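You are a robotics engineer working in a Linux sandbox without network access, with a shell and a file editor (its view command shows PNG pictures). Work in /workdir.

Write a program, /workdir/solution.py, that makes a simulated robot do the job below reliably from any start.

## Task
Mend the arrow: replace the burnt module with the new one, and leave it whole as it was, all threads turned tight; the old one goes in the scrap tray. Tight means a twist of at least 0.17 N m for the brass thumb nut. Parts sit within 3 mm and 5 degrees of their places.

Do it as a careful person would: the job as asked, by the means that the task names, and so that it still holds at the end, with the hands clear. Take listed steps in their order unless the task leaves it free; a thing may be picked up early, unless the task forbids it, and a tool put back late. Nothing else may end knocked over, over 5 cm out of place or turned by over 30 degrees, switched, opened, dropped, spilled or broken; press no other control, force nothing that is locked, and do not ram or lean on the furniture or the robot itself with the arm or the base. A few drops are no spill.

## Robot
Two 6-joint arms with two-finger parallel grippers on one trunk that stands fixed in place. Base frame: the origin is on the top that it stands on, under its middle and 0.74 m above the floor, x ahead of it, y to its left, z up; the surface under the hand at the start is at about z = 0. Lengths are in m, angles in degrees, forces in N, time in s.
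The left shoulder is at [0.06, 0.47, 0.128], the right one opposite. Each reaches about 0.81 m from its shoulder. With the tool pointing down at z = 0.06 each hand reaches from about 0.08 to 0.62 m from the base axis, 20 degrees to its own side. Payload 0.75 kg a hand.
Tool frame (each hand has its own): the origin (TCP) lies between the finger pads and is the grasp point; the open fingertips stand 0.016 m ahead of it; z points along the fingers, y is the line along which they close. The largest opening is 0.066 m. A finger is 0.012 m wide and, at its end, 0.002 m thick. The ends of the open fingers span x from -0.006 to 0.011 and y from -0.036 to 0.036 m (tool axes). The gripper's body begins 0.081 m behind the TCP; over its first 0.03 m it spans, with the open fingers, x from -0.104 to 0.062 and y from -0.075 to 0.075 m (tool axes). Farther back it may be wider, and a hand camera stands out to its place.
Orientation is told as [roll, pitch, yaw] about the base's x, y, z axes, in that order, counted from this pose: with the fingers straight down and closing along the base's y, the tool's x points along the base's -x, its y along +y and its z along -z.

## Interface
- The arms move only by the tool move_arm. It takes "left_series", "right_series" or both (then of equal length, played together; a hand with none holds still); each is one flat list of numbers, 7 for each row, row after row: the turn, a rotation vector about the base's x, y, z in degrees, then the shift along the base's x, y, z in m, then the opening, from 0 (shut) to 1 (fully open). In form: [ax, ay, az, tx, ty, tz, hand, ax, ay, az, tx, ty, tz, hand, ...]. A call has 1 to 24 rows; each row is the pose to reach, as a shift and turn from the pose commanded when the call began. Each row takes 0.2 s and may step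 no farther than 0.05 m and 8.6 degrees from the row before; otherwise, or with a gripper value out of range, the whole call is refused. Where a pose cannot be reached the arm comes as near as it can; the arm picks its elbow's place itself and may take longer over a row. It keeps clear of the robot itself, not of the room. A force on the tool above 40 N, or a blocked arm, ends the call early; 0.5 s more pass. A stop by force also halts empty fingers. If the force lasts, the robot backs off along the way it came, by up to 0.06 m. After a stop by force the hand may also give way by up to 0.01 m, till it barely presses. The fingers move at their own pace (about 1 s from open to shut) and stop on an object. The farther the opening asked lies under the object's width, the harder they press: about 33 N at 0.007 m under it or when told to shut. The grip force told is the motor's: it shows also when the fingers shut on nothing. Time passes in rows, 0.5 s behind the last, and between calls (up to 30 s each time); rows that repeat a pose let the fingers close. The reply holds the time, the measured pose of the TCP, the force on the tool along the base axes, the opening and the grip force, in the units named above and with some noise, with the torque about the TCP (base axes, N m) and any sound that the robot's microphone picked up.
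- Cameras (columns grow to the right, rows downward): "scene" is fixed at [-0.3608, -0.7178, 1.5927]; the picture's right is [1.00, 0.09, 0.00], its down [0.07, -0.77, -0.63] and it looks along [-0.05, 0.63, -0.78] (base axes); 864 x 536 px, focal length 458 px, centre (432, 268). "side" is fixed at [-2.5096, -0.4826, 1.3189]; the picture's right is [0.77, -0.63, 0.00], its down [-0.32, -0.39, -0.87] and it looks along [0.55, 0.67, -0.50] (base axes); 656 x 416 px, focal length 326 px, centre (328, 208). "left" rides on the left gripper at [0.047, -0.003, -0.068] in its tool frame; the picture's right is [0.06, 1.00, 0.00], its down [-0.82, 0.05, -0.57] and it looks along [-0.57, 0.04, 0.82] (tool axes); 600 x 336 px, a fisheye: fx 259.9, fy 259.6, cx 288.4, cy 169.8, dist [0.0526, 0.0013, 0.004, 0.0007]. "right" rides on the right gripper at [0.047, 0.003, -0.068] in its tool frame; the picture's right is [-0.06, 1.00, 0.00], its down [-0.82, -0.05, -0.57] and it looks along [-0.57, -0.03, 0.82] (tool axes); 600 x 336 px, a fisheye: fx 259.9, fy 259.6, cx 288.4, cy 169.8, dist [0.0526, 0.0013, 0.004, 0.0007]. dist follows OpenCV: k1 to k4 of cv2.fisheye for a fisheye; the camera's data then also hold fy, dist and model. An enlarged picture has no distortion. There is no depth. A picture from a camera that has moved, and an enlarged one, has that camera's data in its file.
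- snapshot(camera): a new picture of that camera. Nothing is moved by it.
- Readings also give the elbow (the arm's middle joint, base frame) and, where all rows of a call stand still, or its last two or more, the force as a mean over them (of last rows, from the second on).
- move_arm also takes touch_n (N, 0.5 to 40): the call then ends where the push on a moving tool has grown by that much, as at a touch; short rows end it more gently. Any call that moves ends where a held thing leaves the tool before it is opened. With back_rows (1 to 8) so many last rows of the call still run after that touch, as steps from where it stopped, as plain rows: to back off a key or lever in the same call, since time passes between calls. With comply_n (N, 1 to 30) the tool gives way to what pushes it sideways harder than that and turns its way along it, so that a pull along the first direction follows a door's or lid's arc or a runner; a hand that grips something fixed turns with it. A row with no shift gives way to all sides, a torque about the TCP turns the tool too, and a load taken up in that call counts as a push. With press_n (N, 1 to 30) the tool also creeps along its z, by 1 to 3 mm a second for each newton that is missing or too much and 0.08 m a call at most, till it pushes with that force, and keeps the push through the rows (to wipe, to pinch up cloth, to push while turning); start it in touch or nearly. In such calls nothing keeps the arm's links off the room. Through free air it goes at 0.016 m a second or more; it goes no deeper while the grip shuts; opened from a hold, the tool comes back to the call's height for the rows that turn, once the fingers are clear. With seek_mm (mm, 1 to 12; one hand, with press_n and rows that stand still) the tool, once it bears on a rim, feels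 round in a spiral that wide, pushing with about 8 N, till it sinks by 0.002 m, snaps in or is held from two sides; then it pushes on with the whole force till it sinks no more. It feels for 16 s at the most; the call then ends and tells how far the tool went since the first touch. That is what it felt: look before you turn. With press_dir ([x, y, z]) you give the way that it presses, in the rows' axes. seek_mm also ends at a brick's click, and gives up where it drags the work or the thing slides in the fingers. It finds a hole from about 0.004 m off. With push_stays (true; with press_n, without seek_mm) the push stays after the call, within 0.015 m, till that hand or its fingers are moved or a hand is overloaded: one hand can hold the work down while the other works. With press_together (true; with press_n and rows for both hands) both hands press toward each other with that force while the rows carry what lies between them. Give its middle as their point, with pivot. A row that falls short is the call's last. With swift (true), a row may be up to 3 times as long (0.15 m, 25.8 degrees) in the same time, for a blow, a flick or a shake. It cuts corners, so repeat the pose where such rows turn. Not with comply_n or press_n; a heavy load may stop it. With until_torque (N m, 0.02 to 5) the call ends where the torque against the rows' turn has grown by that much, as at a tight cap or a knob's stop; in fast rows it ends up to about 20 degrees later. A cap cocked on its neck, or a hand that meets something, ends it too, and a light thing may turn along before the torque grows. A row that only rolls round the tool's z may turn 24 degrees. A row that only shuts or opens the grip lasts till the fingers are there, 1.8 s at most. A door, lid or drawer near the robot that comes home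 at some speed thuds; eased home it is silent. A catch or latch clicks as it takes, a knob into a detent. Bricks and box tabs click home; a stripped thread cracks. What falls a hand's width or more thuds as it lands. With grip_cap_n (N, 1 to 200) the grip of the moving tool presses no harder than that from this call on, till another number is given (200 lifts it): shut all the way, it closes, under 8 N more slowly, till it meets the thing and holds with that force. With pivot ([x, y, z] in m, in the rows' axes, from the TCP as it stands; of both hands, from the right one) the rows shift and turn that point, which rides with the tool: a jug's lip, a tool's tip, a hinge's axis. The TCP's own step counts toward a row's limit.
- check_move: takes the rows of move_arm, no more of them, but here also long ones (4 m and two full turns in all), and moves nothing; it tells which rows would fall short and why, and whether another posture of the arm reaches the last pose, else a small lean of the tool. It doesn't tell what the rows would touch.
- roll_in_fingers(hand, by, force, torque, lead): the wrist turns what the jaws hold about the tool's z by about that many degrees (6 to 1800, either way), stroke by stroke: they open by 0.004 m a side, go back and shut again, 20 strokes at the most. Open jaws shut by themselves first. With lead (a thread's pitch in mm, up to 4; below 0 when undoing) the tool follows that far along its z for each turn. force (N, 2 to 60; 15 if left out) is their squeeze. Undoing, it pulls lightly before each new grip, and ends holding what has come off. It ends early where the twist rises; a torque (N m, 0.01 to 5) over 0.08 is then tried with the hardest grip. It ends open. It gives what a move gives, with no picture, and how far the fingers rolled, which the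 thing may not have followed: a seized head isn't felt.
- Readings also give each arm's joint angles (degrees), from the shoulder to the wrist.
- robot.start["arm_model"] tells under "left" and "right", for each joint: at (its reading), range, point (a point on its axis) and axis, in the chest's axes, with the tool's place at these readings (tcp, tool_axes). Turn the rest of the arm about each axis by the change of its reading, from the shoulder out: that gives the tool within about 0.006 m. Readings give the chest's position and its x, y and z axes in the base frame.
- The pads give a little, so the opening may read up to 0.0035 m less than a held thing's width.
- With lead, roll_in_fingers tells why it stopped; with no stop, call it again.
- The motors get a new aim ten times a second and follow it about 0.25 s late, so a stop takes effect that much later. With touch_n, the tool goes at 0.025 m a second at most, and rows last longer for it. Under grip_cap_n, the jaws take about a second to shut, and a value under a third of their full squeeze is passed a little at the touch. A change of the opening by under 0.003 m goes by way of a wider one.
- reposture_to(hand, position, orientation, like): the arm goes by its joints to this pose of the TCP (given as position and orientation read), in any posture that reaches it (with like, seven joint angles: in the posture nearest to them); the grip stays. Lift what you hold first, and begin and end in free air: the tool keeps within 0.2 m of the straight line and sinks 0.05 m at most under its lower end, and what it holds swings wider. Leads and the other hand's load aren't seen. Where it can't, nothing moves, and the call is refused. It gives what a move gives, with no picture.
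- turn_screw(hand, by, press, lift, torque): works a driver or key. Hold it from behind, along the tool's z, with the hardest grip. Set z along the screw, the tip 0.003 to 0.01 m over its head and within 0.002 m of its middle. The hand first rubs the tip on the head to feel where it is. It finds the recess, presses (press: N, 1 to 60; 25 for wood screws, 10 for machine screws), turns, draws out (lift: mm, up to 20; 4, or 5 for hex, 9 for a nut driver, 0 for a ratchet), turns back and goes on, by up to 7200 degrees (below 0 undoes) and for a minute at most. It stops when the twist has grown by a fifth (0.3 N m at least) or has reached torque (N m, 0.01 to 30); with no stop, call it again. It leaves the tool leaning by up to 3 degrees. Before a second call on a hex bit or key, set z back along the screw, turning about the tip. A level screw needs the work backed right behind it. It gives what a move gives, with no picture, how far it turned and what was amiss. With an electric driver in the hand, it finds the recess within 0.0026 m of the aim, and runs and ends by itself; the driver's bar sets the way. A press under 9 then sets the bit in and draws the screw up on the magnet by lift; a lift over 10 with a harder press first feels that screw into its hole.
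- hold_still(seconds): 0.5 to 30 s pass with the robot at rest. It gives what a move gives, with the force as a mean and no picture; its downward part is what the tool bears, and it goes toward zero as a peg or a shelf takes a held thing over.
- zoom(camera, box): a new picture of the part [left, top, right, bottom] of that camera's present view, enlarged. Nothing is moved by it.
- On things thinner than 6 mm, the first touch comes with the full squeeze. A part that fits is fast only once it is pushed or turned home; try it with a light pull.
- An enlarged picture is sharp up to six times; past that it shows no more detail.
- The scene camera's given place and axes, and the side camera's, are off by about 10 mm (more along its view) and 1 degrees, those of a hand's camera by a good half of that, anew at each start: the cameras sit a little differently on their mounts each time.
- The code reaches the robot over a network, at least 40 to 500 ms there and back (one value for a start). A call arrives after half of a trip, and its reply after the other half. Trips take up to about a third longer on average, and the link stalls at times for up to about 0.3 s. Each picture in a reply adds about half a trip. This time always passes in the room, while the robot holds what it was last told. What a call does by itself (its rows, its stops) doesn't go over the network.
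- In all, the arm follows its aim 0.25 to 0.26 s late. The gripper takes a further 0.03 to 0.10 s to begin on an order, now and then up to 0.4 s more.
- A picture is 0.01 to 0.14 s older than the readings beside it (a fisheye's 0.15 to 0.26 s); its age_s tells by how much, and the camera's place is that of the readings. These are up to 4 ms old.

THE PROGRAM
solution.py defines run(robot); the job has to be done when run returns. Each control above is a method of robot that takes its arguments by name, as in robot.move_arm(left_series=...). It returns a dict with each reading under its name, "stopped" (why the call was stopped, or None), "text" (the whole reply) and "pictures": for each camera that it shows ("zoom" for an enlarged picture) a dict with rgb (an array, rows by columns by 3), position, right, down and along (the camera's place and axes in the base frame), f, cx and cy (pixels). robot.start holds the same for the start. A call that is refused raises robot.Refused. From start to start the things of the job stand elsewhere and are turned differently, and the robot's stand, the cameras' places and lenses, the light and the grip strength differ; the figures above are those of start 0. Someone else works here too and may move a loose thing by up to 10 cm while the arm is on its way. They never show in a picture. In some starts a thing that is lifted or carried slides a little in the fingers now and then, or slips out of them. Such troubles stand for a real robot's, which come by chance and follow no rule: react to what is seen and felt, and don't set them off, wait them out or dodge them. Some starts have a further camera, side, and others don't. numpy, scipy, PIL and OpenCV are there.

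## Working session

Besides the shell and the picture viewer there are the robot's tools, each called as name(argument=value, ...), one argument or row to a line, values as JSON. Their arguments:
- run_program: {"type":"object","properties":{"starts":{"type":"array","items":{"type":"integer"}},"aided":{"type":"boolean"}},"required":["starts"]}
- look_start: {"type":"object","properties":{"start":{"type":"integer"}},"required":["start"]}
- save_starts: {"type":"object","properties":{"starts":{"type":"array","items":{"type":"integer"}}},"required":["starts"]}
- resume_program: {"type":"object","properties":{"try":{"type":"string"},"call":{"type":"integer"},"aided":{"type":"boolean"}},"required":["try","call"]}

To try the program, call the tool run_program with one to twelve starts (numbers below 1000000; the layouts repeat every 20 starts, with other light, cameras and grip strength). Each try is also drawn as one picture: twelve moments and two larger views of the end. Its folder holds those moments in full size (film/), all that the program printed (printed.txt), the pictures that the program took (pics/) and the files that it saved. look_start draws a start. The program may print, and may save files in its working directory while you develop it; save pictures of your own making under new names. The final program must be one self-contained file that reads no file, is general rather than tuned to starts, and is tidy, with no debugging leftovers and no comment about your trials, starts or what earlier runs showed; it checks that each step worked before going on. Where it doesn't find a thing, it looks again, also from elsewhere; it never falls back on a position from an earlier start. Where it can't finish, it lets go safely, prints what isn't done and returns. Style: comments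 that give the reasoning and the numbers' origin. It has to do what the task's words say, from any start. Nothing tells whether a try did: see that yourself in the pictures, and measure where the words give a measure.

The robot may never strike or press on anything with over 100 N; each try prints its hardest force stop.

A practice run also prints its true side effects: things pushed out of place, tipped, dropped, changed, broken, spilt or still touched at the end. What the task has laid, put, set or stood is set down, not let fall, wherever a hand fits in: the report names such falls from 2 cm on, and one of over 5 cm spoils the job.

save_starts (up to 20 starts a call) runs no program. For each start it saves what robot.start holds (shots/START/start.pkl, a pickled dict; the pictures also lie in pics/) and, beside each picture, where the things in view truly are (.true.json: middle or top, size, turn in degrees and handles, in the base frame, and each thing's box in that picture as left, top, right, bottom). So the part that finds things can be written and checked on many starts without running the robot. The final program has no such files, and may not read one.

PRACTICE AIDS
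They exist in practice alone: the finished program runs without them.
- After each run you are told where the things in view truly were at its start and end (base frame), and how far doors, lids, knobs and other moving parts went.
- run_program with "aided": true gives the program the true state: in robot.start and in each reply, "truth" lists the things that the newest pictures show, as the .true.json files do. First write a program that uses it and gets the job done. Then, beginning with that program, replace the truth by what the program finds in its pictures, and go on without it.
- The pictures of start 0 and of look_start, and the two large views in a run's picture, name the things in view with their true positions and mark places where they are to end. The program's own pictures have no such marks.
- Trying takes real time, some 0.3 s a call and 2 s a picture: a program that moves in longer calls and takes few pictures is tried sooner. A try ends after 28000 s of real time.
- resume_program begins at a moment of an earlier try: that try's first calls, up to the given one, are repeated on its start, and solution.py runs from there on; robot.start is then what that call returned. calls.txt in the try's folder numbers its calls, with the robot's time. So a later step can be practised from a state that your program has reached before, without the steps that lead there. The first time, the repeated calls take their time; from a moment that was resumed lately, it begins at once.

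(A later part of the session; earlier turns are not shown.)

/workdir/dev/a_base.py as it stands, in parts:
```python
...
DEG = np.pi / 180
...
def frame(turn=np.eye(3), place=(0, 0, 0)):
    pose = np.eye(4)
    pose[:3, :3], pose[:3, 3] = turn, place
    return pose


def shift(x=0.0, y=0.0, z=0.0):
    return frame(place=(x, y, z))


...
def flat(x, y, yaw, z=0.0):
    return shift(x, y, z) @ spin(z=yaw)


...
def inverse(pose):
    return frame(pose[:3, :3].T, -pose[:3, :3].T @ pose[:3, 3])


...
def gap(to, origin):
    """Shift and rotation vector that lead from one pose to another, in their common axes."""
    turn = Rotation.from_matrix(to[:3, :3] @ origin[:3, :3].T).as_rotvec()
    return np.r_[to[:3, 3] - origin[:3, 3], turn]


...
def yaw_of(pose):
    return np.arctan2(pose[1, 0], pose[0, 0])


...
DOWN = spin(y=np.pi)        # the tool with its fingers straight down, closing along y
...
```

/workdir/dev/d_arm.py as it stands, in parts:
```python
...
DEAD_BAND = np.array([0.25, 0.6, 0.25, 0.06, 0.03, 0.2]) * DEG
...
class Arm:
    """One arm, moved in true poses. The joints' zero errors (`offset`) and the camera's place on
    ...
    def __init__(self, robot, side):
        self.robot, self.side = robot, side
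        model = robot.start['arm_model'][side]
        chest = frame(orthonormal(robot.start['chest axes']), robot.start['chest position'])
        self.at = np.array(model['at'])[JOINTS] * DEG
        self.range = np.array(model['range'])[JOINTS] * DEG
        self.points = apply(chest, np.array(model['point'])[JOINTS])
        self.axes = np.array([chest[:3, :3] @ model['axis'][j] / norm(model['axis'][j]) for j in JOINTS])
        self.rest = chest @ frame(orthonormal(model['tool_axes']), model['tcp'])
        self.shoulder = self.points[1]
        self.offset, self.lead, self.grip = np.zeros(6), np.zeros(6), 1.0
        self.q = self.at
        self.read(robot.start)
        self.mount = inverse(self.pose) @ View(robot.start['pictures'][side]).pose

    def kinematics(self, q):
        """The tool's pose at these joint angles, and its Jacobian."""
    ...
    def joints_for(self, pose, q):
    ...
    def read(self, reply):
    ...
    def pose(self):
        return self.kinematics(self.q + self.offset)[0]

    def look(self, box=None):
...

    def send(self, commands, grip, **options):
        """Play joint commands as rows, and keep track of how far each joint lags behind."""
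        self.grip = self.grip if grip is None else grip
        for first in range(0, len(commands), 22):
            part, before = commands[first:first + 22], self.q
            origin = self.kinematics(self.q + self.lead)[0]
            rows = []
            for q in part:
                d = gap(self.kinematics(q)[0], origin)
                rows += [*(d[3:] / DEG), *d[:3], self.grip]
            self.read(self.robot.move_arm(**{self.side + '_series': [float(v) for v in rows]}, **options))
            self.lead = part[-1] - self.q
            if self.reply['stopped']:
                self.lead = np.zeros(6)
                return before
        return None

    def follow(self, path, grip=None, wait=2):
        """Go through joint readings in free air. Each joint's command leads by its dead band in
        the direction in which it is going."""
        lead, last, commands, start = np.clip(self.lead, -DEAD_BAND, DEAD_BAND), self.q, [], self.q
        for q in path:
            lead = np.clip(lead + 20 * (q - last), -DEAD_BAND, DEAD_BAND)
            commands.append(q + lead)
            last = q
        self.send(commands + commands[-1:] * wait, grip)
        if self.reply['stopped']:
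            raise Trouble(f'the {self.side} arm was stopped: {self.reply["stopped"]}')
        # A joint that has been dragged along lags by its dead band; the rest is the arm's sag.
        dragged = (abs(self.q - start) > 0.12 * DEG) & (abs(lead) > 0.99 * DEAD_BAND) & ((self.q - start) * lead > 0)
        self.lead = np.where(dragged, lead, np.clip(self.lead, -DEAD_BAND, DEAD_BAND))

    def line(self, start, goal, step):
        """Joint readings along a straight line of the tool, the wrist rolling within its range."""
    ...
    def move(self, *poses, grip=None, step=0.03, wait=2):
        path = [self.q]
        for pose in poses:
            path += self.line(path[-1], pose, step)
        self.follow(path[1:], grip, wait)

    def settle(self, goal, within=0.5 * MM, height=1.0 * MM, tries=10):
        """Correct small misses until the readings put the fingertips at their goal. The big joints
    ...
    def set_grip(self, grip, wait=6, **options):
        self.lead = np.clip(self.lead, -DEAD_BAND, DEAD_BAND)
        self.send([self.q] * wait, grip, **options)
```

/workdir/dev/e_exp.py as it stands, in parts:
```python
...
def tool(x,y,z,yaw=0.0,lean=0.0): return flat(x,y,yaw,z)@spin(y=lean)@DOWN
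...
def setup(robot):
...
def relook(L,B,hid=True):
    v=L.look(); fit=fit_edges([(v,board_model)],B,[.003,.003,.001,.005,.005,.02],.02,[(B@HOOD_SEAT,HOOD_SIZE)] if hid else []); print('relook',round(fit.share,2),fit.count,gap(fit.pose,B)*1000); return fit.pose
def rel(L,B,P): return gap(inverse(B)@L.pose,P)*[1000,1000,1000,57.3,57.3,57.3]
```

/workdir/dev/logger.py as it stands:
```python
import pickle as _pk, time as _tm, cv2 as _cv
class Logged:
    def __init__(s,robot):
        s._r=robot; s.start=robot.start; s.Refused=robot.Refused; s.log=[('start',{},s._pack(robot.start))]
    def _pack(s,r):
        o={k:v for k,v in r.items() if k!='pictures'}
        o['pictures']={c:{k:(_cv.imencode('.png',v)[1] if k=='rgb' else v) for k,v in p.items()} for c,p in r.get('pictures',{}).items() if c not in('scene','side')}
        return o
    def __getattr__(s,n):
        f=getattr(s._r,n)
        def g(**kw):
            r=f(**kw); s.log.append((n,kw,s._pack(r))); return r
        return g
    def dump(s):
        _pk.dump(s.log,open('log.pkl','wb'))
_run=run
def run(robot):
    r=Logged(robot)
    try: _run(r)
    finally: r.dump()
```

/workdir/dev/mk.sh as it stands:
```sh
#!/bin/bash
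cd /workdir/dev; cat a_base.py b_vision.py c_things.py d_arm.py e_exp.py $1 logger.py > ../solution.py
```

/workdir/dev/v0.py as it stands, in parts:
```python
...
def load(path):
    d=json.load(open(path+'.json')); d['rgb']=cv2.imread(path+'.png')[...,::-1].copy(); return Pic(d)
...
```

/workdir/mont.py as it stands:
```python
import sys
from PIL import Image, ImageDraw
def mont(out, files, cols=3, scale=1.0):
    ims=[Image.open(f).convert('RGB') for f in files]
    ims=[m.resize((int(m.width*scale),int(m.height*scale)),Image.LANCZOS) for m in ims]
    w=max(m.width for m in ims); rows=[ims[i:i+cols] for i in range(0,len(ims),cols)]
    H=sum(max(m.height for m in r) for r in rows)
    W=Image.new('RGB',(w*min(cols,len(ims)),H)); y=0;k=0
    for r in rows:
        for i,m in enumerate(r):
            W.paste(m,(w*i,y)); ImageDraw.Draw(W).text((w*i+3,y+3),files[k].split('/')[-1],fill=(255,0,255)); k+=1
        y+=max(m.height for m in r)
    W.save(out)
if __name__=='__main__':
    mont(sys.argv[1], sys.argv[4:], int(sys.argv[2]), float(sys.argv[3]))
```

```bash
cd /workdir/dev; cat > t11.py <<'E'
import json,glob,numpy as np
np.set_printoptions(suppress=True,linewidth=200,precision=3)
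for k in range(20):
    T={}
    for f in glob.glob(f'/workdir/shots/{k}/**/*.true.json',recursive=True):
        d=json.load(open(f)); 
        for t in (d['things'] if isinstance(d,dict) and 'things' in d else d): T[t['name']]=t
    if k==0: print(T['arrow sign leaflet'],T['brass thumb nut'],T.keys())
    n=np.array(T['brass thumb nut']['centre']); l=T.get('arrow sign leaflet'); b=T['arrow sign board']
    s=''
    if l:
        c=np.array(l['centre']); y=np.radians(l['yaw']); u=np.array([np.cos(y),np.sin(y)]); v=np.array([-u[1],u[0]])
        s=f"leaf c {c[:2]} yaw {l['yaw']} size {l['size']} nut along {(n-c)[:2]@u:.3f} gap-to-centre {(c-n)[:2]@v:.3f}"
    print(k,'nut',n[:2],'r %.3f'%np.hypot(*n[:2]),'byaw',b['yaw'],'mod',np.array(T['new module']['centre'][:2]),'tray',np.array(T['scrap tray']['centre'][:2]),s)
E
python3 t11.py
```

```text
{'name': 'arrow sign leaflet', 'centre': [0.557, 0.044, 0.133], 'size': [0.42, 0.193, 0.265], 'yaw': -93.0, 'tilt': 0, 'foot_top_z': [0.0, 0.265], 'box': [5, 134, 206, 334]} {'name': 'brass thumb nut', 'centre': [0.11, 0.152, 0.047], 'size': [0.025, 0.025, 0.014], 'yaw': -132.0, 'tilt': 0, 'foot_top_z': [0.04, 0.054], 'box': [70, -72, 103, -40]} dict_keys(['arrow sign board', 'grey hood', 'new module', 'brass thumb nut', 'scrap tray', 'arrow sign leaflet', 'blue neon vee', 'long blue neon stroke', 'yellow neon reel', 'orange neon curl', 'orange neon arc'])
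0 nut [0.11  0.152] r 0.188 byaw -132.0 mod [ 0.17  -0.061] tray [ 0.339 -0.049] leaf c [0.557 0.044] yaw -93.0 size [0.42, 0.193, 0.265] nut along -0.084 gap-to-centre 0.452
1 nut [0.168 0.09 ] r 0.191 byaw -128.0 mod [ 0.175 -0.145] tray [ 0.345 -0.115] leaf c [0.517 0.038] yaw -89.0 size [0.42, 0.193, 0.265] nut along -0.058 gap-to-centre 0.348
2 nut [0.235 0.079] r 0.248 byaw -102.0 mod [ 0.257 -0.024] tray [ 0.345 -0.115] leaf c [0.538 0.051] yaw -96.0 size [0.42, 0.193, 0.265] nut along 0.004 gap-to-centre 0.304
3 nut [0.248 0.097] r 0.266 byaw -135.0 mod [ 0.174 -0.166] tray [ 0.345 -0.115] leaf c [0.567 0.018] yaw -91.0 size [0.42, 0.193, 0.265] nut along -0.073 gap-to-centre 0.320
4 nut [0.168 0.082] r 0.187 byaw -87.0 mod [ 0.2   -0.138] tray [ 0.302 -0.1  ] leaf c [0.579 0.041] yaw -83.0 size [0.42, 0.193, 0.265] nut along -0.091 gap-to-centre 0.403
5 nut [0.186 0.114] r 0.218 byaw -107.0 mod [0.264 0.004] tray [ 0.301 -0.12 ] leaf c [0.558 0.015] yaw -92.0 size [0.42, 0.193, 0.265] nut along -0.086 gap-to-centre 0.375
6 nut [0.344 0.045] r 0.347 byaw -82.0 mod [ 0.284 -0.113] tray [ 0.395 -0.115] leaf c [0.59  0.039] yaw -93.0 size [0.42, 0.193, 0.265] nut along 0.007 gap-to-centre 0.246
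7 nut [0.199 0.033] r 0.202 byaw -87.0 mod [ 0.241 -0.153] tray [0.399 0.165] leaf c [0.611 0.031] yaw -93.0 size [0.42, 0.193, 0.265] nut along 0.020 gap-to-centre 0.412
8 nut [ 0.259 -0.001] r 0.259 byaw -38.0 mod [0.411 0.089] tray [ 0.308 -0.151] leaf c [0.579 0.008] yaw -83.0 size [0.42, 0.193, 0.265] nut along -0.030 gap-to-centre 0.319
9 nut [0.171 0.012] r 0.171 byaw -84.0 mod [ 0.286 -0.115] tray [ 0.395 -0.065] leaf c [0.557 0.114] yaw -88.0 size [0.42, 0.193, 0.265] nut along 0.088 gap-to-centre 0.389
10 nut [0.181 0.059] r 0.190 byaw -68.0 mod [ 0.152 -0.118] tray [ 0.295 -0.137] leaf c [0.554 0.008] yaw -93.0 size [0.42, 0.193, 0.265] nut along -0.031 gap-to-centre 0.375
11 nut [0.29  0.046] r 0.294 byaw -88.0 mod [ 0.39  -0.087] tray [ 0.221 -0.164] leaf c [0.547 0.015] yaw -87.0 size [0.42, 0.193, 0.265] nut along -0.044 gap-to-centre 0.255
12 nut [0.216 0.008] r 0.216 byaw -54.0 mod [ 0.297 -0.16 ] tray [ 0.395 -0.065] leaf c [0.574 0.088] yaw -87.0 size [0.42, 0.193, 0.265] nut along 0.061 gap-to-centre 0.362
13 nut [0.162 0.019] r 0.163 byaw -83.0 mod [ 0.212 -0.09 ] tray [ 0.369 -0.019] leaf c [0.543 0.034] yaw -93.0 size [0.42, 0.193, 0.265] nut along 0.035 gap-to-centre 0.380
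14 nut [0.313 0.076] r 0.322 byaw -86.0 mod [ 0.23  -0.021] tray [ 0.301 -0.122] leaf c [0.538 0.044] yaw -86.0 size [0.42, 0.193, 0.265] nut along -0.048 gap-to-centre 0.222
15 nut [ 0.126 -0.052] r 0.136 byaw -92.0 mod [0.369 0.169] tray [ 0.345 -0.115] leaf c [ 0.539 -0.041] yaw -89.0 size [0.42, 0.193, 0.265] nut along 0.004 gap-to-centre 0.413
16 nut [0.239 0.079] r 0.252 byaw -63.0 mod [ 0.163 -0.119] tray [ 0.276 -0.152] leaf c [ 0.571 -0.008] yaw -90.0 size [0.42, 0.193, 0.265] nut along -0.087 gap-to-centre 0.332
17 nut [0.396 0.071] r 0.402 byaw -61.0 mod [0.162 0.103] tray [ 0.278 -0.088] leaf c [0.62  0.114] yaw -91.0 size [0.42, 0.193, 0.265] nut along 0.047 gap-to-centre 0.223
18 nut [0.108 0.132] r 0.171 byaw -89.0 mod [0.309 0.011] tray [0.347 0.204] leaf c [0.556 0.103] yaw -94.0 size [0.42, 0.193, 0.265] nut along 0.002 gap-to-centre 0.449
19 nut [0.147 0.006] r 0.147 byaw -106.0 mod [0.337 0.062] tray [ 0.395 -0.065] leaf c [0.586 0.083] yaw -83.0 size [0.42, 0.193, 0.265] nut along 0.023 gap-to-centre 0.445
```

```bash
cd /workdir/dev; python3 - <<'E'
s=open('d_arm.py').read()
a=s.index("    def send("); b=s.index("    def follow(")
s=s[:a]+'''    def send(self, targets, grip, **options):
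        """Play joint targets as rows. Rows count from the commanded pose, so that is kept track
        of; it lies off the readings by the joints' lead and by a sag that changes slowly."""
        self.grip = self.grip if grip is None else grip
        sag = self.command - self.q - self.lead
        for first in range(0, len(targets), 24):
            origin, rows = self.kinematics(self.command)[0], []
            for q in targets[first:first + 24]:
                d = gap(self.kinematics(q + sag)[0], origin)
                rows += [*(d[3:] / DEG), *d[:3], self.grip]
            self.read(self.robot.move_arm(**{self.side + '_series': [float(v) for v in rows]}, **options))
            self.command, self.lead = q + sag, q - self.q
            if self.reply['stopped']:
                self.command, self.lead = self.q + sag, np.zeros(6)
                return

'''+s[b:]
s=s.replace("""        self.read(robot.start)
""","""        self.read(robot.start)
        self.command = self.joints_for(frame(DOWN[:3, :3], self.pose[:3, 3]), self.q)
""")
open('d_arm.py','w').write(s)
E
cat > x3.py <<'E'
def roll(L,q6,grip=None,**kw):
    c=L.q+L.lead; d=q6*DEG-c[5]; n=int(abs(d)/DEG/20)+1
    L.send([c+np.eye(6)[5]*d*k/n for k in list(range(1,n+1))+[n]],grip,**kw)
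    L.lead=np.clip(L.lead,-DEAD_BAND,DEAD_BAND)
def truth(robot,names=('nut','board')):
    return [(t['centre'],t['yaw'],t['tilt']) for t in robot.log[-1][2].get('truth',[]) if any(n in t['name'] for n in names)]
def run(robot):
    L,R,B=setup(robot)
    G=tool(.075,-.025,.059,np.pi/2)
    for dz in (.025,.012,0):
        P=shift(z=dz)@G
        L.move(B@P,step=.005); k=L.settle(B@P); print('  settle',k,rel(L,B,P),L.lead/DEG)
        B=relook(L,B)
    L.set_grip(.65); roll(L,-145)
    def at(): 
        p=inverse(B)@L.pose; return np.r_[(p[:3,3]-G[:3,3])*1000,p[:2,2]*57.3,L.q[5]/DEG]
    for s in range(11):
        if s%2==0:
            p=L.pose; goal=flat(*(B@G)[:2,3],yaw_of(p@DOWN),.059+.0008*s)@DOWN; print('settle',L.settle(goal))
        print('stroke',s,at())
        L.set_grip(0.0,grip_cap_n=200); print('  grip',at(),L.opening,L.force,L.torque)
        roll(L,145)
        print('  rolled',at(),L.force,L.torque,L.reply['stopped'])
        L.set_grip(.65); print('  open',at())
        L.look([170,20,430,280])
        roll(L,-145); print('  back',at())
        L.look(); print(truth(robot))
E
./mk.sh x3.py
```

```text
(no output)
```

run_program(
  starts=[16],
  aided=true,
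)

```text
start 16: the program ran to its end; ended at 224 s after 131 calls; force stops 0; side effects: none; picture: runs/009_start16/film.png
truly, at the start (base frame, m): arrow sign board middle [0.227, 0.157, 0.024], turned -63.0 degrees; grey hood middle [0.261, 0.09, 0.026], turned -63.0 degrees; new module middle [0.163, -0.119, 0.01], turned 80.0 degrees; brass thumb nut middle [0.239, 0.079, 0.047], turned -63.0 degrees; scrap tray top [0.276, -0.152, 0.004], turned 82.0 degrees; scrap tray middle [0.276, -0.152, 0.012], turned 82.0 degrees; arrow sign leaflet middle [0.571, -0.008, 0.133], turned -90.0 degrees; yellow neon reel middle [0.545, 0.405, 0.018], turned -138.0 degrees; blue neon vee middle [0.294, -0.315, 0.008], turned -86.0 degrees; orange neon curl middle [0.391, -0.34, 0.008], turned -98.0 degrees; long blue neon stroke middle [0.195, -0.315, 0.008], turned -93.0 degrees
truly, at the end (base frame, m): arrow sign board middle [0.225, 0.157, 0.024], turned -63.0 degrees; grey hood middle [0.26, 0.091, 0.026], turned -63.0 degrees; new module middle [0.163, -0.119, 0.01], turned 80.0 degrees; brass thumb nut middle [0.238, 0.079, 0.053], turned -128.0 degrees; scrap tray top [0.276, -0.152, 0.004], turned 82.0 degrees; scrap tray middle [0.276, -0.152, 0.012], turned 82.0 degrees; blue neon vee middle [0.294, -0.315, 0.008], turned -86.0 degrees; long blue neon stroke middle [0.195, -0.315, 0.008], turned -93.0 degrees; orange neon curl middle [0.391, -0.34, 0.008], turned -98.0 degrees; arrow sign leaflet middle [0.571, -0.008, 0.133], turned -90.0 degrees; marked clear plate middle [0.27, -0.53, 0.005], turned -90.0 degrees; cocktail sign leaflet middle [0.569, -0.53, 0.133], turned -90.0 degrees
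 [ 0.05  0.07 -0.04]
  rolled [ -0.65  -1.7    4.17   1.     0.52 144.52] [ 0.5 -1.8  1.2] [ 0.04 -0.1  -0.11] None
  open [ -0.84  -1.6    4.26   0.95   0.44 144.74]
  back [  -0.04   -1.58    4.56    1.21    0.42 -144.72]
[([0.225, 0.158, 0.024], -63.0, 0), ([0.237, 0.079, 0.052], -130.0, 0)]
settle 5
stroke 6 [  -0.06   -0.14    3.77   -0.27   -0.07 -145.14]
  grip [  -0.47   -0.27    4.07   -0.36   -0.12 -145.17] 0.0238 [ 0.18 -1.03  0.21] [ 0.26 -0.02  0.07]
  rolled [ -0.41  -0.87   4.37  -0.17  -0.07 144.96] [-1.1  1.5  0.6] [-0.28 -0.02 -0.04] None
  open [ -0.58  -0.77   4.48  -0.25  -0.01 145.  ]
  back [   0.29   -1.46    4.94   -0.01   -0.26 -145.03]
[([0.225, 0.158, 0.024], -63.0, 0), ([0.238, 0.08, 0.053], 156.0, 0)]
stroke 7 [   0.29   -1.46    4.94   -0.01   -0.26 -145.03]
  grip [  -0.23   -0.5     5.09   -0.18   -0.01 -144.93] 0.0238 [0.14 1.61 0.08] [-0.1  -0.03 -0.05]
  rolled [ -0.45  -1.63   5.46  -0.1   -0.12 144.61] [ 0.4 -1.9  0.3] [ 0.1  -0.04 -0.08] None
  open [ -0.81  -1.44   5.66  -0.23  -0.14 144.87]
  back [  -0.13   -1.46    5.87    0.03   -0.12 -144.7 ]
[([0.225, 0.158, 0.024], -63.0, 0), ([0.237, 0.08, 0.053], 87.0, 0)]
settle 4
stroke 8 [  -0.02    0.07    6.13    0.02    0.25 -144.67]
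  grip [   0.4    -0.03    6.15    0.18    0.36 -144.66] 0.0241 [ 1.56 -3.62  0.14] [0.1  0.13 0.01]
  rolled [  0.57  -1.11   6.26   0.23   0.5  144.84] [-0.2 -0.1 -0.2] [-0.07 -0.13 -0.12] None
  open [  0.4   -1.02   6.37   0.17   0.56 145.19]
  back [   1.11   -1.4     6.55    0.48    0.44 -144.7 ]
[([0.226, 0.157, 0.024], -63.0, 0), ([0.238, 0.079, 0.053], 15.0, 0)]
stroke 9 [   1.11   -1.4     6.55    0.48    0.44 -144.7 ]
  grip [   1.01   -0.45    6.77    0.42    0.52 -144.85] 0.0234 [ 0.59 -0.36  0.05] [-0.05 -0.05 -0.06]
  rolled [  0.98  -1.68   6.85   0.59   0.48 144.69] [ 1.3 -2.9  0.5] [ 0.06  0.09 -0.06] None
  open [  0.9   -1.64   6.97   0.66   0.56 145.07]
  back [  -0.27   -1.92    7.25    0.26    0.41 -144.75]
[([0.225, 0.157, 0.024], -63.0, 0), ([0.238, 0.079, 0.053], -57.0, 0)]
settle 4
stroke 10 [  -0.24   -0.57    7.82    0.26    0.78 -144.6 ]
  grip [   0.88   -0.39    7.52    0.7     0.83 -144.68] 0.0238 [ 2.   -4.19 -0.13] [ 0.05  0.11 -0.01]
  rolled [  0.63  -1.59   7.71   0.61   0.84 144.73] [ 0.6 -1.9 -0.2] [-0.1  -0.08 -0.13] None
  open [  0.54  -1.54   7.92   0.61   0.84 144.93]
  back [   1.13   -1.29    7.93    0.79    0.88 -144.5 ]
[([0.225, 0.157, 0.024], -63.0, 0), ([0.238, 0.079, 0.053], -128.0, 0)]
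```

```bash
cd /workdir/runs; tail -n +12 009*/printed.txt | cut -c1-330 | head -60
```

```text
offset [ 0.    0.44 -0.6  -2.65  0.36 -2.33] res [1.59 0.42 0.13 1.34 0.11 0.1 ]
board [232.73 160.23   0.  ] -62.995683248530455
  settle 9 [-0.14 -0.68 -1.04  0.26  0.11 -0.02] [ 0.09 -0.59 -0.25  0.06 -0.03  0.2 ]
relook 0.89 165 [ 0.14 -0.52  0.1  -1.16  2.2  -1.77]
  settle 5 [ 0.    0.13  0.22  0.08 -0.2   0.29] [-0.18 -0.5  -0.15  0.06 -0.03 -0.2 ]
relook 0.89 148 [-0.16 -0.19  0.34 -0.8   0.83 -0.02]
  settle 9 [-0.03  0.16  0.74 -0.2  -0.07 -0.08] [-0.13 -0.6  -0.25 -0.06 -0.03  0.2 ]
relook 0.9 133 [ 0.21  0.28 -0.16 -0.68  0.57 -0.18]
settle 2
stroke 0 [   0.29   -0.15   -0.25    0.03   -0.13 -144.64]
  grip [   0.32   -0.07   -0.76    0.08   -0.22 -144.73] 0.0241 [-0.37 -0.91 -0.02] [-0.11 -0.01  0.03]
  rolled [  0.35  -0.08  -0.24   0.25  -0.02 144.86] [-0.3 -2.3  0.5] [-0.19 -0.05 -0.05] None
  open [  0.26  -0.03  -0.23   0.17   0.04 144.91]
  back [  -1.42    0.61   -1.4    -0.07    0.16 -144.87]
[([0.227, 0.157, 0.024], -63.0, 0), ([0.239, 0.079, 0.048], -134.0, 0)]
stroke 1 [  -1.42    0.61   -1.4    -0.07    0.16 -144.87]
  grip [  -0.97   -0.3    -1.51    0.07    0.14 -144.88] 0.0234 [ 2.28 -5.28 -0.17] [ 0.1   0.12 -0.01]
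  rolled [ -2.71   0.73  -0.58  -0.32   0.25 144.52] [ 0.3 -3.   0.9] [ 0.03 -0.12 -0.18] None
  open [ -2.17   0.89  -0.58  -0.16   0.27 144.92]
  back [  -2.45    0.8    -0.58   -0.19    0.19 -144.46]
[([0.227, 0.159, 0.024], -64.0, 0), ([0.238, 0.081, 0.049], 153.0, 0)]
settle 2
stroke 2 [  -0.53    0.35    1.      0.5     0.06 -144.52]
  grip [  -0.06    0.43    0.97    0.61   -0.1  -144.69] 0.0238 [ 0.68 -1.56  0.04] [0.02 0.04 0.04]
  rolled [  1.2   -2.13   1.68   1.16   0.04 144.8 ] [ 0.5 -1.9 -0.6] [-0.14 -0.21 -0.1 ] None
  open [  0.71  -1.99   1.68   1.03   0.03 144.86]
  back [  -0.52   -2.37    1.56    0.73   -0.14 -144.95]
[([0.226, 0.157, 0.024], -63.0, 0), ([0.238, 0.079, 0.049], 84.0, 0)]
stroke 3 [  -0.52   -2.37    1.56    0.73   -0.14 -144.95]
  grip [  -0.78   -1.78    1.58    0.67   -0.05 -145.05] 0.0238 [ 1.13 -1.89 -0.05] [0.13 0.07 0.01]
  rolled [ -1.58  -0.9    2.2    0.43   0.08 144.58] [ 0.9 -1.5  0. ] [ 0.02 -0.18 -0.11] None
  open [  0.18  -1.84   2.35   0.98  -0.2  144.52]
  back [  -0.38   -1.21    2.29    0.93   -0.01 -144.39]
[([0.225, 0.157, 0.024], -63.0, 0), ([0.237, 0.079, 0.05], 11.0, 0)]
settle 4
stroke 4 [  -0.49    0.31    2.44    0.98    0.27 -144.23]
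  grip [   0.11   -0.55    2.54    1.06    0.32 -144.26] 0.0234 [-0.13 -2.49 -0.02] [-0.05  0.01  0.07]
  rolled [ -0.11  -1.89   3.02   1.04   0.23 144.36] [-0.2 -2.4  0.2] [-0.05 -0.19 -0.13] None
  open [ -0.24  -1.49   3.13   1.11   0.32 144.69]
  back [  -0.77   -1.2     3.45    0.92    0.35 -144.14]
[([0.225, 0.158, 0.024], -63.0, 0), ([0.237, 0.08, 0.051], -60.0, 0)]
stroke 5 [  -0.77   -1.2     3.45    0.92    0.35 -144.14]
  grip [  -0.77   -0.98    3.56    1.      0.4  -144.32] 0.0241 [ 1.01 -1.59  0.06] [ 0.05  0.07 -0.04]
  rolled [ -0.65  -1.7    4.17   1.     0.52 144.52] [ 0.5 -1.8  1.2] [ 0.04 -0.1  -0.11] None
  open [ -0.84  -1.6    4.26   0.95   0.44 144.74]
  back [  -0.04   -1.58    4.56    1.21    0.42 -144.72]
[([0.225, 0.158, 0.024], -63.0, 0), ([0.237, 0.079, 0.052], -130.0, 0)]
settle 5
stroke 6 [  -0.06   -0.14    3.77   -0.27   -0.07 -145.14]
  grip [  -0.47   -0.27    4.07   -0.36   -0.12 -145.17] 0.0238 [ 0.18 -1.03  0.21] [ 0.26 -0.02  0.07]
  rolled [ -0.41  -0.87   4.37  -0.17  -0.07 144.96] [-1.1  1.5  0.6] [-0.28 -0.02 -0.04] None
  open [ -0.58  -0.77   4.48  -0.25  -0.01 145.  ]
  back [   0.29   -1.46    4.94   -0.01   -0.26 -145.03]
[([0.225, 0.158, 0.024], -63.0, 0), ([0.238, 0.08, 0.053], 156.0, 0)]
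stroke 7 [   0.29   -1.46    4.94   -0.01   -0.26 -145.03]
  grip [  -0.23   -0.5     5.09   -0.18   -0.01 -144.93] 0.0238 [0.14 1.61 0.08] [-0.1  -0.03 -0.05]
  rolled [ -0.45  -1.63   5.46  -0.1   -0.12 144.61] [ 0.4 -1.9  0.3] [ 0.1  -0.04 -0.08] None
  open [ -0.81  -1.44   5.66  -0.23  -0.14 144.87]
  back [  -0.13   -1.46    5.87    0.03   -0.12 -144.7 ]
[([0.225, 0.158, 0.024], -63.0, 0), ([0.237, 0.08, 0.053], 87.0, 0)]
```

```bash
cd /workdir/dev; cat >> e_exp.py <<'E'
import pickle
def roll(L,q6,grip=None,**kw):
    c=L.q+L.lead; d=q6*DEG-c[5]; n=int(abs(d)/DEG/20)+1
    L.send([c+np.eye(6)[5]*d*k/n for k in list(range(1,n+1))+[n]],grip,**kw)
    L.lead=np.clip(L.lead,-DEAD_BAND,DEAD_BAND)
def truth(robot,names=('nut','board','hood','module')):
    return [(t['name'][-6:],t['centre'],t['yaw'],t['tilt']) for t in robot.log[-1][2].get('truth',[]) if any(n in t['name'] for n in names)]
def keep(robot,name,L,R,**kw):
    n=len(robot.log)-1; print('CHECKPOINT',name,'call',n)
    pickle.dump(([{k:v for k,v in a.__dict__.items() if k not in('robot','reply')} for a in (L,R)],kw),open(name+'.pkl','wb'))
def load(robot,path):
    arms,kw=pickle.load(open('/workdir/runs/'+path+'.pkl','rb')); out=[]
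    for d in arms:
        a=Arm.__new__(Arm); a.__dict__.update(d); a.robot=robot; out.append(a)
    return *out,kw
E
cat > x4.py <<'E'
def run(robot):
    L,R,B=setup(robot)
    G=tool(.075,-.025,.059,np.pi/2)
    for dz in (.02,0):
        P=shift(z=dz)@G
        L.move(B@P,step=.005); k=L.settle(B@P); B=relook(L,B)
    L.set_grip(.65)
    for s in range(9):
        roll(L,-145)
        if s%2==0:
            p=L.pose; goal=flat(*(B@G)[:2,3],yaw_of(p@DOWN),.059+min(.006,.0008*s))@DOWN; L.settle(goal)
        L.set_grip(0.0,grip_cap_n=200)
        roll(L,145 if s<8 else 94)
        if s<8: L.set_grip(.65)
    L.look([170,20,430,280]); print(truth(robot))
    L.move(shift(z=.02)@L.pose,step=.003); print(L.force)
    L.look([170,20,430,280]); print(truth(robot)); robot.zoom(camera='scene',box=[400,240,560,400])
    L.move(B@tool(.075,-.06,.10,np.pi/2)); L.look(); L.look([170,20,430,280])
    L.move(tool(.36,.17,.08,.4),tool(.36,.17,.03,.4)); L.settle(tool(.36,.17,.03,.4)); L.look(); print(truth(robot))
    print('before touch',L.q/DEG,L.force)
    L.send([q+L.lead for q in L.line(L.q,tool(.36,.17,-.005,.4),.002)],None,touch_n=4); print(L.reply['text'],L.pose[:3,3])
    L.look(); print(truth(robot))
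    L.set_grip(.65); print('after open',L.q/DEG,L.force,L.pose[:3,3]); L.look([170,20,430,280])
    L.move(tool(.36,.17,.09,.4),step=.01); L.look(); print(truth(robot))
    H=tool(.075,0,.038,np.pi/2)
    L.move(B@shift(z=.06)@H,grip=1); B=relook(L,B); L.look([170,20,430,280])
    L.move(B@shift(z=.025)@H,step=.01); L.settle(B@shift(z=.025)@H); B=relook(L,B); L.look([170,0,430,260])
    L.move(B@H,step=.005); L.settle(B@H); B=relook(L,B)
    keep(robot,'athood',L,R,B=B)
    L.set_grip(0.,grip_cap_n=20); print(L.opening,rel(L,B,H)); L.look(); L.look([170,0,430,260])
    for dz in (.01,.025,.045):
        L.move(B@shift(z=dz)@H,step=.003); print(rel(L,B,shift(z=dz)@H),L.force,L.opening); L.look([135,0,465,330]); print(truth(robot))
    robot.zoom(camera='scene',box=[400,240,560,400])
    L.move(tool(.37,.27,.09,.4),tool(.37,.27,.04,.4)); L.settle(tool(.37,.27,.04,.4))
    L.send([q+L.lead for q in L.line(L.q,tool(.37,.27,.005,.4),.002)],None,touch_n=4); print(L.reply['stopped'],L.pose[:3,3])
    L.set_grip(1.); L.move(tool(.37,.27,.09,.4),step=.01); L.look(); print(truth(robot))
    L.move(B@tool(.075,.0,.09,np.pi/2)); B=relook(L,B,False); L.look([170,20,430,280]); print([t for t in robot.log[-1][2]['truth'] if 'module' in t['name']])
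    robot.zoom(camera='scene',box=[420,280,520,380])
    keep(robot,'open',L,R,B=B)
    L.move(B@tool(.075,.012,.06,np.pi/2)); L.look([170,0,430,260])
    L.move(B@tool(.075,.012,.07,0)); L.look([170,0,430,260])
E
./mk.sh x4.py
```

```text
(no output)
```

run_program(
  starts=[16],
  aided=true,
)

```text
start 16: the program ran to its end; ended at 257 s after 153 calls; force stops 0; side effects: none; picture: runs/010_start16/film.png
truly, at the start (base frame, m): arrow sign board middle [0.227, 0.157, 0.024], turned -63.0 degrees; grey hood middle [0.261, 0.09, 0.026], turned -63.0 degrees; new module middle [0.163, -0.119, 0.01], turned 80.0 degrees; brass thumb nut middle [0.239, 0.079, 0.047], turned -63.0 degrees; scrap tray top [0.276, -0.152, 0.004], turned 82.0 degrees; scrap tray middle [0.276, -0.152, 0.012], turned 82.0 degrees; arrow sign leaflet middle [0.571, -0.008, 0.133], turned -90.0 degrees; yellow neon reel middle [0.545, 0.405, 0.018], turned -138.0 degrees; blue neon vee middle [0.294, -0.315, 0.008], turned -86.0 degrees; orange neon curl middle [0.391, -0.34, 0.008], turned -98.0 degrees; long blue neon stroke middle [0.195, -0.315, 0.008], turned -93.0 degrees
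truly, at the end (base frame, m): arrow sign board middle [0.227, 0.157, 0.024], turned -63.0 degrees; grey hood middle [0.364, 0.267, 0.014], turned -67.0 degrees; new module middle [0.163, -0.119, 0.01], turned 80.0 degrees; brass thumb nut middle [0.355, 0.165, 0.007], turned -36.0 degrees; burnt module middle [0.275, 0.098, 0.022], turned -63.0 degrees; scrap tray top [0.276, -0.152, 0.004], turned 82.0 degrees; scrap tray middle [0.276, -0.152, 0.012], turned 82.0 degrees; blue neon vee middle [0.294, -0.315, 0.008], turned -86.0 degrees; long blue neon stroke middle [0.195, -0.315, 0.008], turned -93.0 degrees; orange neon curl middle [0.391, -0.34, 0.008], turned -98.0 degrees; arrow sign leaflet middle [0.571, -0.008, 0.133], turned -90.0 degrees; marked clear plate middle [0.27, -0.53, 0.005], turned -90.0 degrees; yellow neon reel middle [0.545, 0.405, 0.018], turned -138.0 degrees; cocktail sign leaflet middle [0.569, -0.53, 0.133], turned -90.0 degrees
, 0.0, 0.0], [0.0, 1.0, 0.0], [0.0, 0.0, 1.0]]
stopped in row 9 (left hand): the force on the tool changed by as much as was asked; the commanded pose now lies on the row's line, as far along as the tool got [0.36 0.17 0.02]
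[(' board', [0.227, 0.157, 0.024], -63.0, 0), ('y hood', [0.261, 0.091, 0.026], -63.0, 0), ('module', [0.163, -0.119, 0.01], 80.0, 0), ('mb nut', [0.355, 0.165, 0.007], -36.0, 1)]
after open [ 44.75  22.44 100.65   3.23  56.88  69.96] [-0.88  0.69 -0.29] [0.36 0.17 0.02]
[(' board', [0.227, 0.157, 0.024], -63.0, 0), ('y hood', [0.261, 0.091, 0.026], -63.0, 0), ('module', [0.163, -0.119, 0.01], 80.0, 0), ('mb nut', [0.355, 0.165, 0.007], -36.0, 0)]
relook 0.77 127 [ 0.04  0.81  0.01  0.78 -0.41 12.48]
relook 0.75 81 [-0.07 -0.14  0.02  0.67  0.65  0.39]
relook 0.95 57 [-0.06 -0.04  0.02  0.17  0.37 -0.97]
CHECKPOINT athood call 129
0.0472 [-0.6   1.05 -0.34  0.06  0.29  0.44]
[-1.28  0.25 -1.3   0.09  0.31  0.1 ] [ 1.09 -1.01 -5.14] 0.0472
[(' board', [0.227, 0.157, 0.024], -63.0, 0), ('y hood', [0.26, 0.091, 0.035], -63.0, 0), ('module', [0.163, -0.119, 0.01], 80.0, 0), ('mb nut', [0.355, 0.165, 0.007], -36.0, 0)]
[ 0.6   0.37 -1.06  0.06 -0.09 -0.1 ] [ 0.45 -0.8  -5.2 ] 0.0472
[(' board', [0.227, 0.157, 0.024], -63.0, 0), ('y hood', [0.261, 0.09, 0.05], -63.0, 1), ('module', [0.163, -0.119, 0.01], 80.0, 0), ('mb nut', [0.355, 0.165, 0.007], -36.0, 0), ('module', [0.275, 0.098, 0.022], -63.0, 0)]
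[ 0.69  0.13  0.72  0.13 -0.09  0.16] [ 0.87 -0.62 -4.92] 0.0472
[(' board', [0.227, 0.157, 0.024], -63.0, 0), ('y hood', [0.261, 0.089, 0.072], -63.0, 1), ('module', [0.163, -0.119, 0.01], 80.0, 0), ('mb nut', [0.355, 0.165, 0.007], -36.0, 0), ('module', [0.275, 0.098, 0.022], -63.0, 0)]
stopped in row 10 (left hand): the force on the tool changed by as much as was asked; the commanded pose now lies on the row's line, as far along as the tool got [0.37 0.27 0.03]
[(' board', [0.227, 0.157, 0.024], -63.0, 0), ('y hood', [0.364, 0.267, 0.014], -67.0, 0), ('module', [0.163, -0.119, 0.01], 80.0, 0), ('mb nut', [0.355, 0.165, 0.007], -36.0, 0), ('module', [0.275, 0.098, 0.022], -63.0, 0)]
relook 0.81 144 [-0.07  0.38 -0.07  0.41 -0.76  0.89]
[{'name': 'new module', 'centre': [0.163, -0.119, 0.01], 'size': [0.024, 0.046, 0.019], 'yaw': 80.0, 'tilt': 0, 'foot_top_z': [0.0, 0.019]}, {'name': 'burnt module', 'centre': [0.275, 0.098, 0.022], 'size': [0.024, 0.046, 0.019], 'yaw': -63.0, 'tilt': 0, 'foot_top_z': [0.012, 0.031]}]
CHECKPOINT open call 149
```

```bash
cd /workdir/runs; tail -n +14 010*/printed.txt | cut -c1-330 | head -60; ls 010*/pics/*.png
```

```text
relook 0.89 161 [ 0.39 -0.23 -0.11 -0.93  2.34 -1.81]
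relook 0.9 131 [ 0.01 -0.26  0.13 -0.28  0.71 -0.7 ]
[(' board', [0.227, 0.157, 0.024], -63.0, 0), ('y hood', [0.261, 0.091, 0.026], -63.0, 0), ('module', [0.163, -0.119, 0.01], 80.0, 0), ('mb nut', [0.239, 0.079, 0.053], -33.0, 1)]
[ 0.07 -1.14 -5.21]
[(' board', [0.227, 0.157, 0.024], -63.0, 0), ('y hood', [0.261, 0.091, 0.026], -63.0, 0), ('module', [0.163, -0.119, 0.01], 80.0, 0), ('mb nut', [0.238, 0.08, 0.071], -32.0, 2)]
[(' board', [0.227, 0.157, 0.024], -63.0, 0), ('y hood', [0.261, 0.091, 0.026], -63.0, 0), ('module', [0.163, -0.119, 0.01], 80.0, 0), ('mb nut', [0.354, 0.166, 0.019], -36.0, 1)]
before touch [ 44.82  21.01 100.41   3.12  57.8   69.96] [-0.4  0.   2.3]
clock: 204.1
left_position: [0.3543, 0.1652, 0.0191]
left_orientation: [-1.5, 2.3, 26.9]
left_wrist_force: [1.4, -1.7, 0.1]
left_wrist_torque: [-0.07, -0.06, -0.02]
left_opening: 0.0241
left_finger_force: 33.1
left_joint angles: [44.8, 22.5, 0.0, 100.6, 3.2, 56.2, 69.8]
left_elbow: [0.18, 0.3509, 0.3829]
right_position: [0.2552, -0.2273, 0.2032]
right_orientation: [0.4, 19.3, -0.7]
right_wrist_force: [-0.3, -0.4, 0.0]
right_wrist_torque: [0.01, 0.02, 0.0]
right_opening: 0.066
right_finger_force: 0.1
right_joint angles: [42.6, -0.4, 0.0, 97.5, 13.5, 96.8, 43.3]
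right_elbow: [0.1019, -0.431, 0.428]
left joints allow a turn about the tool's z of: [240.0, -100.0]
chest position: [0.0001, -0.0, 0.1279]
chest axes: [[1.0, 0.0, 0.0], [0.0, 1.0, 0.0], [0.0, 0.0, 1.0]]
stopped in row 9 (left hand): the force on the tool changed by as much as was asked; the commanded pose now lies on the row's line, as far along as the tool got [0.36 0.17 0.02]
[(' board', [0.227, 0.157, 0.024], -63.0, 0), ('y hood', [0.261, 0.091, 0.026], -63.0, 0), ('module', [0.163, -0.119, 0.01], 80.0, 0), ('mb nut', [0.355, 0.165, 0.007], -36.0, 1)]
after open [ 44.75  22.44 100.65   3.23  56.88  69.96] [-0.88  0.69 -0.29] [0.36 0.17 0.02]
[(' board', [0.227, 0.157, 0.024], -63.0, 0), ('y hood', [0.261, 0.091, 0.026], -63.0, 0), ('module', [0.163, -0.119, 0.01], 80.0, 0), ('mb nut', [0.355, 0.165, 0.007], -36.0, 0)]
relook 0.77 127 [ 0.04  0.81  0.01  0.78 -0.41 12.48]
relook 0.75 81 [-0.07 -0.14  0.02  0.67  0.65  0.39]
relook 0.95 57 [-0.06 -0.04  0.02  0.17  0.37 -0.97]
CHECKPOINT athood call 129
0.0472 [-0.6   1.05 -0.34  0.06  0.29  0.44]
[-1.28  0.25 -1.3   0.09  0.31  0.1 ] [ 1.09 -1.01 -5.14] 0.0472
[(' board', [0.227, 0.157, 0.024], -63.0, 0), ('y hood', [0.26, 0.091, 0.035], -63.0, 0), ('module', [0.163, -0.119, 0.01], 80.0, 0), ('mb nut', [0.355, 0.165, 0.007], -36.0, 0)]
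[ 0.6   0.37 -1.06  0.06 -0.09 -0.1 ] [ 0.45 -0.8  -5.2 ] 0.0472
[(' board', [0.227, 0.157, 0.024], -63.0, 0), ('y hood', [0.261, 0.09, 0.05], -63.0, 1), ('module', [0.163, -0.119, 0.01], 80.0, 0), ('mb nut', [0.355, 0.165, 0.007], -36.0, 0), ('module', [0.275, 0.098, 0.022], -63.0, 0)]
[ 0.69  0.13  0.72  0.13 -0.09  0.16] [ 0.87 -0.62 -4.92] 0.0472
[(' board', [0.227, 0.157, 0.024], -63.0, 0), ('y hood', [0.261, 0.089, 0.072], -63.0, 1), ('module', [0.163, -0.119, 0.01], 80.0, 0), ('mb nut', [0.355, 0.165, 0.007], -36.0, 0), ('module', [0.275, 0.098, 0.022], -63.0, 0)]
stopped in row 10 (left hand): the force on the tool changed by as much as was asked; the commanded pose now lies on the row's line, as far along as the tool got [0.37 0.27 0.03]
[(' board', [0.227, 0.157, 0.024], -63.0, 0), ('y hood', [0.364, 0.267, 0.014], -67.0, 0), ('module', [0.163, -0.119, 0.01], 80.0, 0), ('mb nut', [0.355, 0.165, 0.007], -36.0, 0), ('module', [0.275, 0.098, 0.022], -63.0, 0)]
relook 0.81 144 [-0.07  0.38 -0.07  0.41 -0.76  0.89]
[{'name': 'new module', 'centre': [0.163, -0.119, 0.01], 'size': [0.024, 0.046, 0.019], 'yaw': 80.0, 'tilt': 0, 'foot_top_z': [0.0, 0.019]}, {'name': 'burnt module', 'centre': [0.275, 0.098, 0.022], 'size': [0.024, 0.046, 0.019], 'yaw': -63.0, 'tilt': 0, 'foot_top_z': [0.012, 0.031]}]
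CHECKPOINT open call 149
010_start16/pics/000_left.png
010_start16/pics/000_right.png
010_start16/pics/000_scene.png
010_start16/pics/000_side.png
010_start16/pics/003_left.png
010_start16/pics/004_zoom.png
010_start16/pics/006_left.png
010_start16/pics/009_left.png
010_start16/pics/011_left.png
010_start16/pics/014_left.png
010_start16/pics/028_left.png
010_start16/pics/032_left.png
010_start16/pics/130_zoom.png
010_start16/pics/132_zoom.png
010_start16/pics/133_zoom.png
010_start16/pics/135_left.png
010_start16/pics/136_zoom.png
010_start16/pics/141_left.png
010_start16/pics/143_left.png
010_start16/pics/145_zoom.png
010_start16/pics/147_left.png
010_start16/pics/150_left.png
010_start16/pics/151_zoom.png
010_start16/pics/154_left.png
010_start16/pics/155_zoom.png
010_start16/pics/158_left.png
010_start16/pics/160_left.png
010_start16/pics/161_zoom.png
010_start16/pics/164_zoom.png
010_start16/pics/166_zoom.png
010_start16/pics/168_zoom.png
010_start16/pics/169_zoom.png
010_start16/pics/176_left.png
010_start16/pics/179_left.png
010_start16/pics/180_zoom.png
010_start16/pics/181_zoom.png
010_start16/pics/183_zoom.png
010_start16/pics/185_zoom.png
```

```bash
cd /workdir/runs/010_start16/pics; python3 /workdir/mont.py /workdir/pics/m.png 4 0.75 130_zoom.png 132_zoom.png 136_zoom.png 145_zoom.png 151_zoom.png 155_zoom.png 161_zoom.png 168_zoom.png;  python3 /workdir/mont.py /workdir/pics/m2.png 2 1 180_zoom.png 181_zoom.png 183_zoom.png 185_zoom.png
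```

```text
(no output)
```

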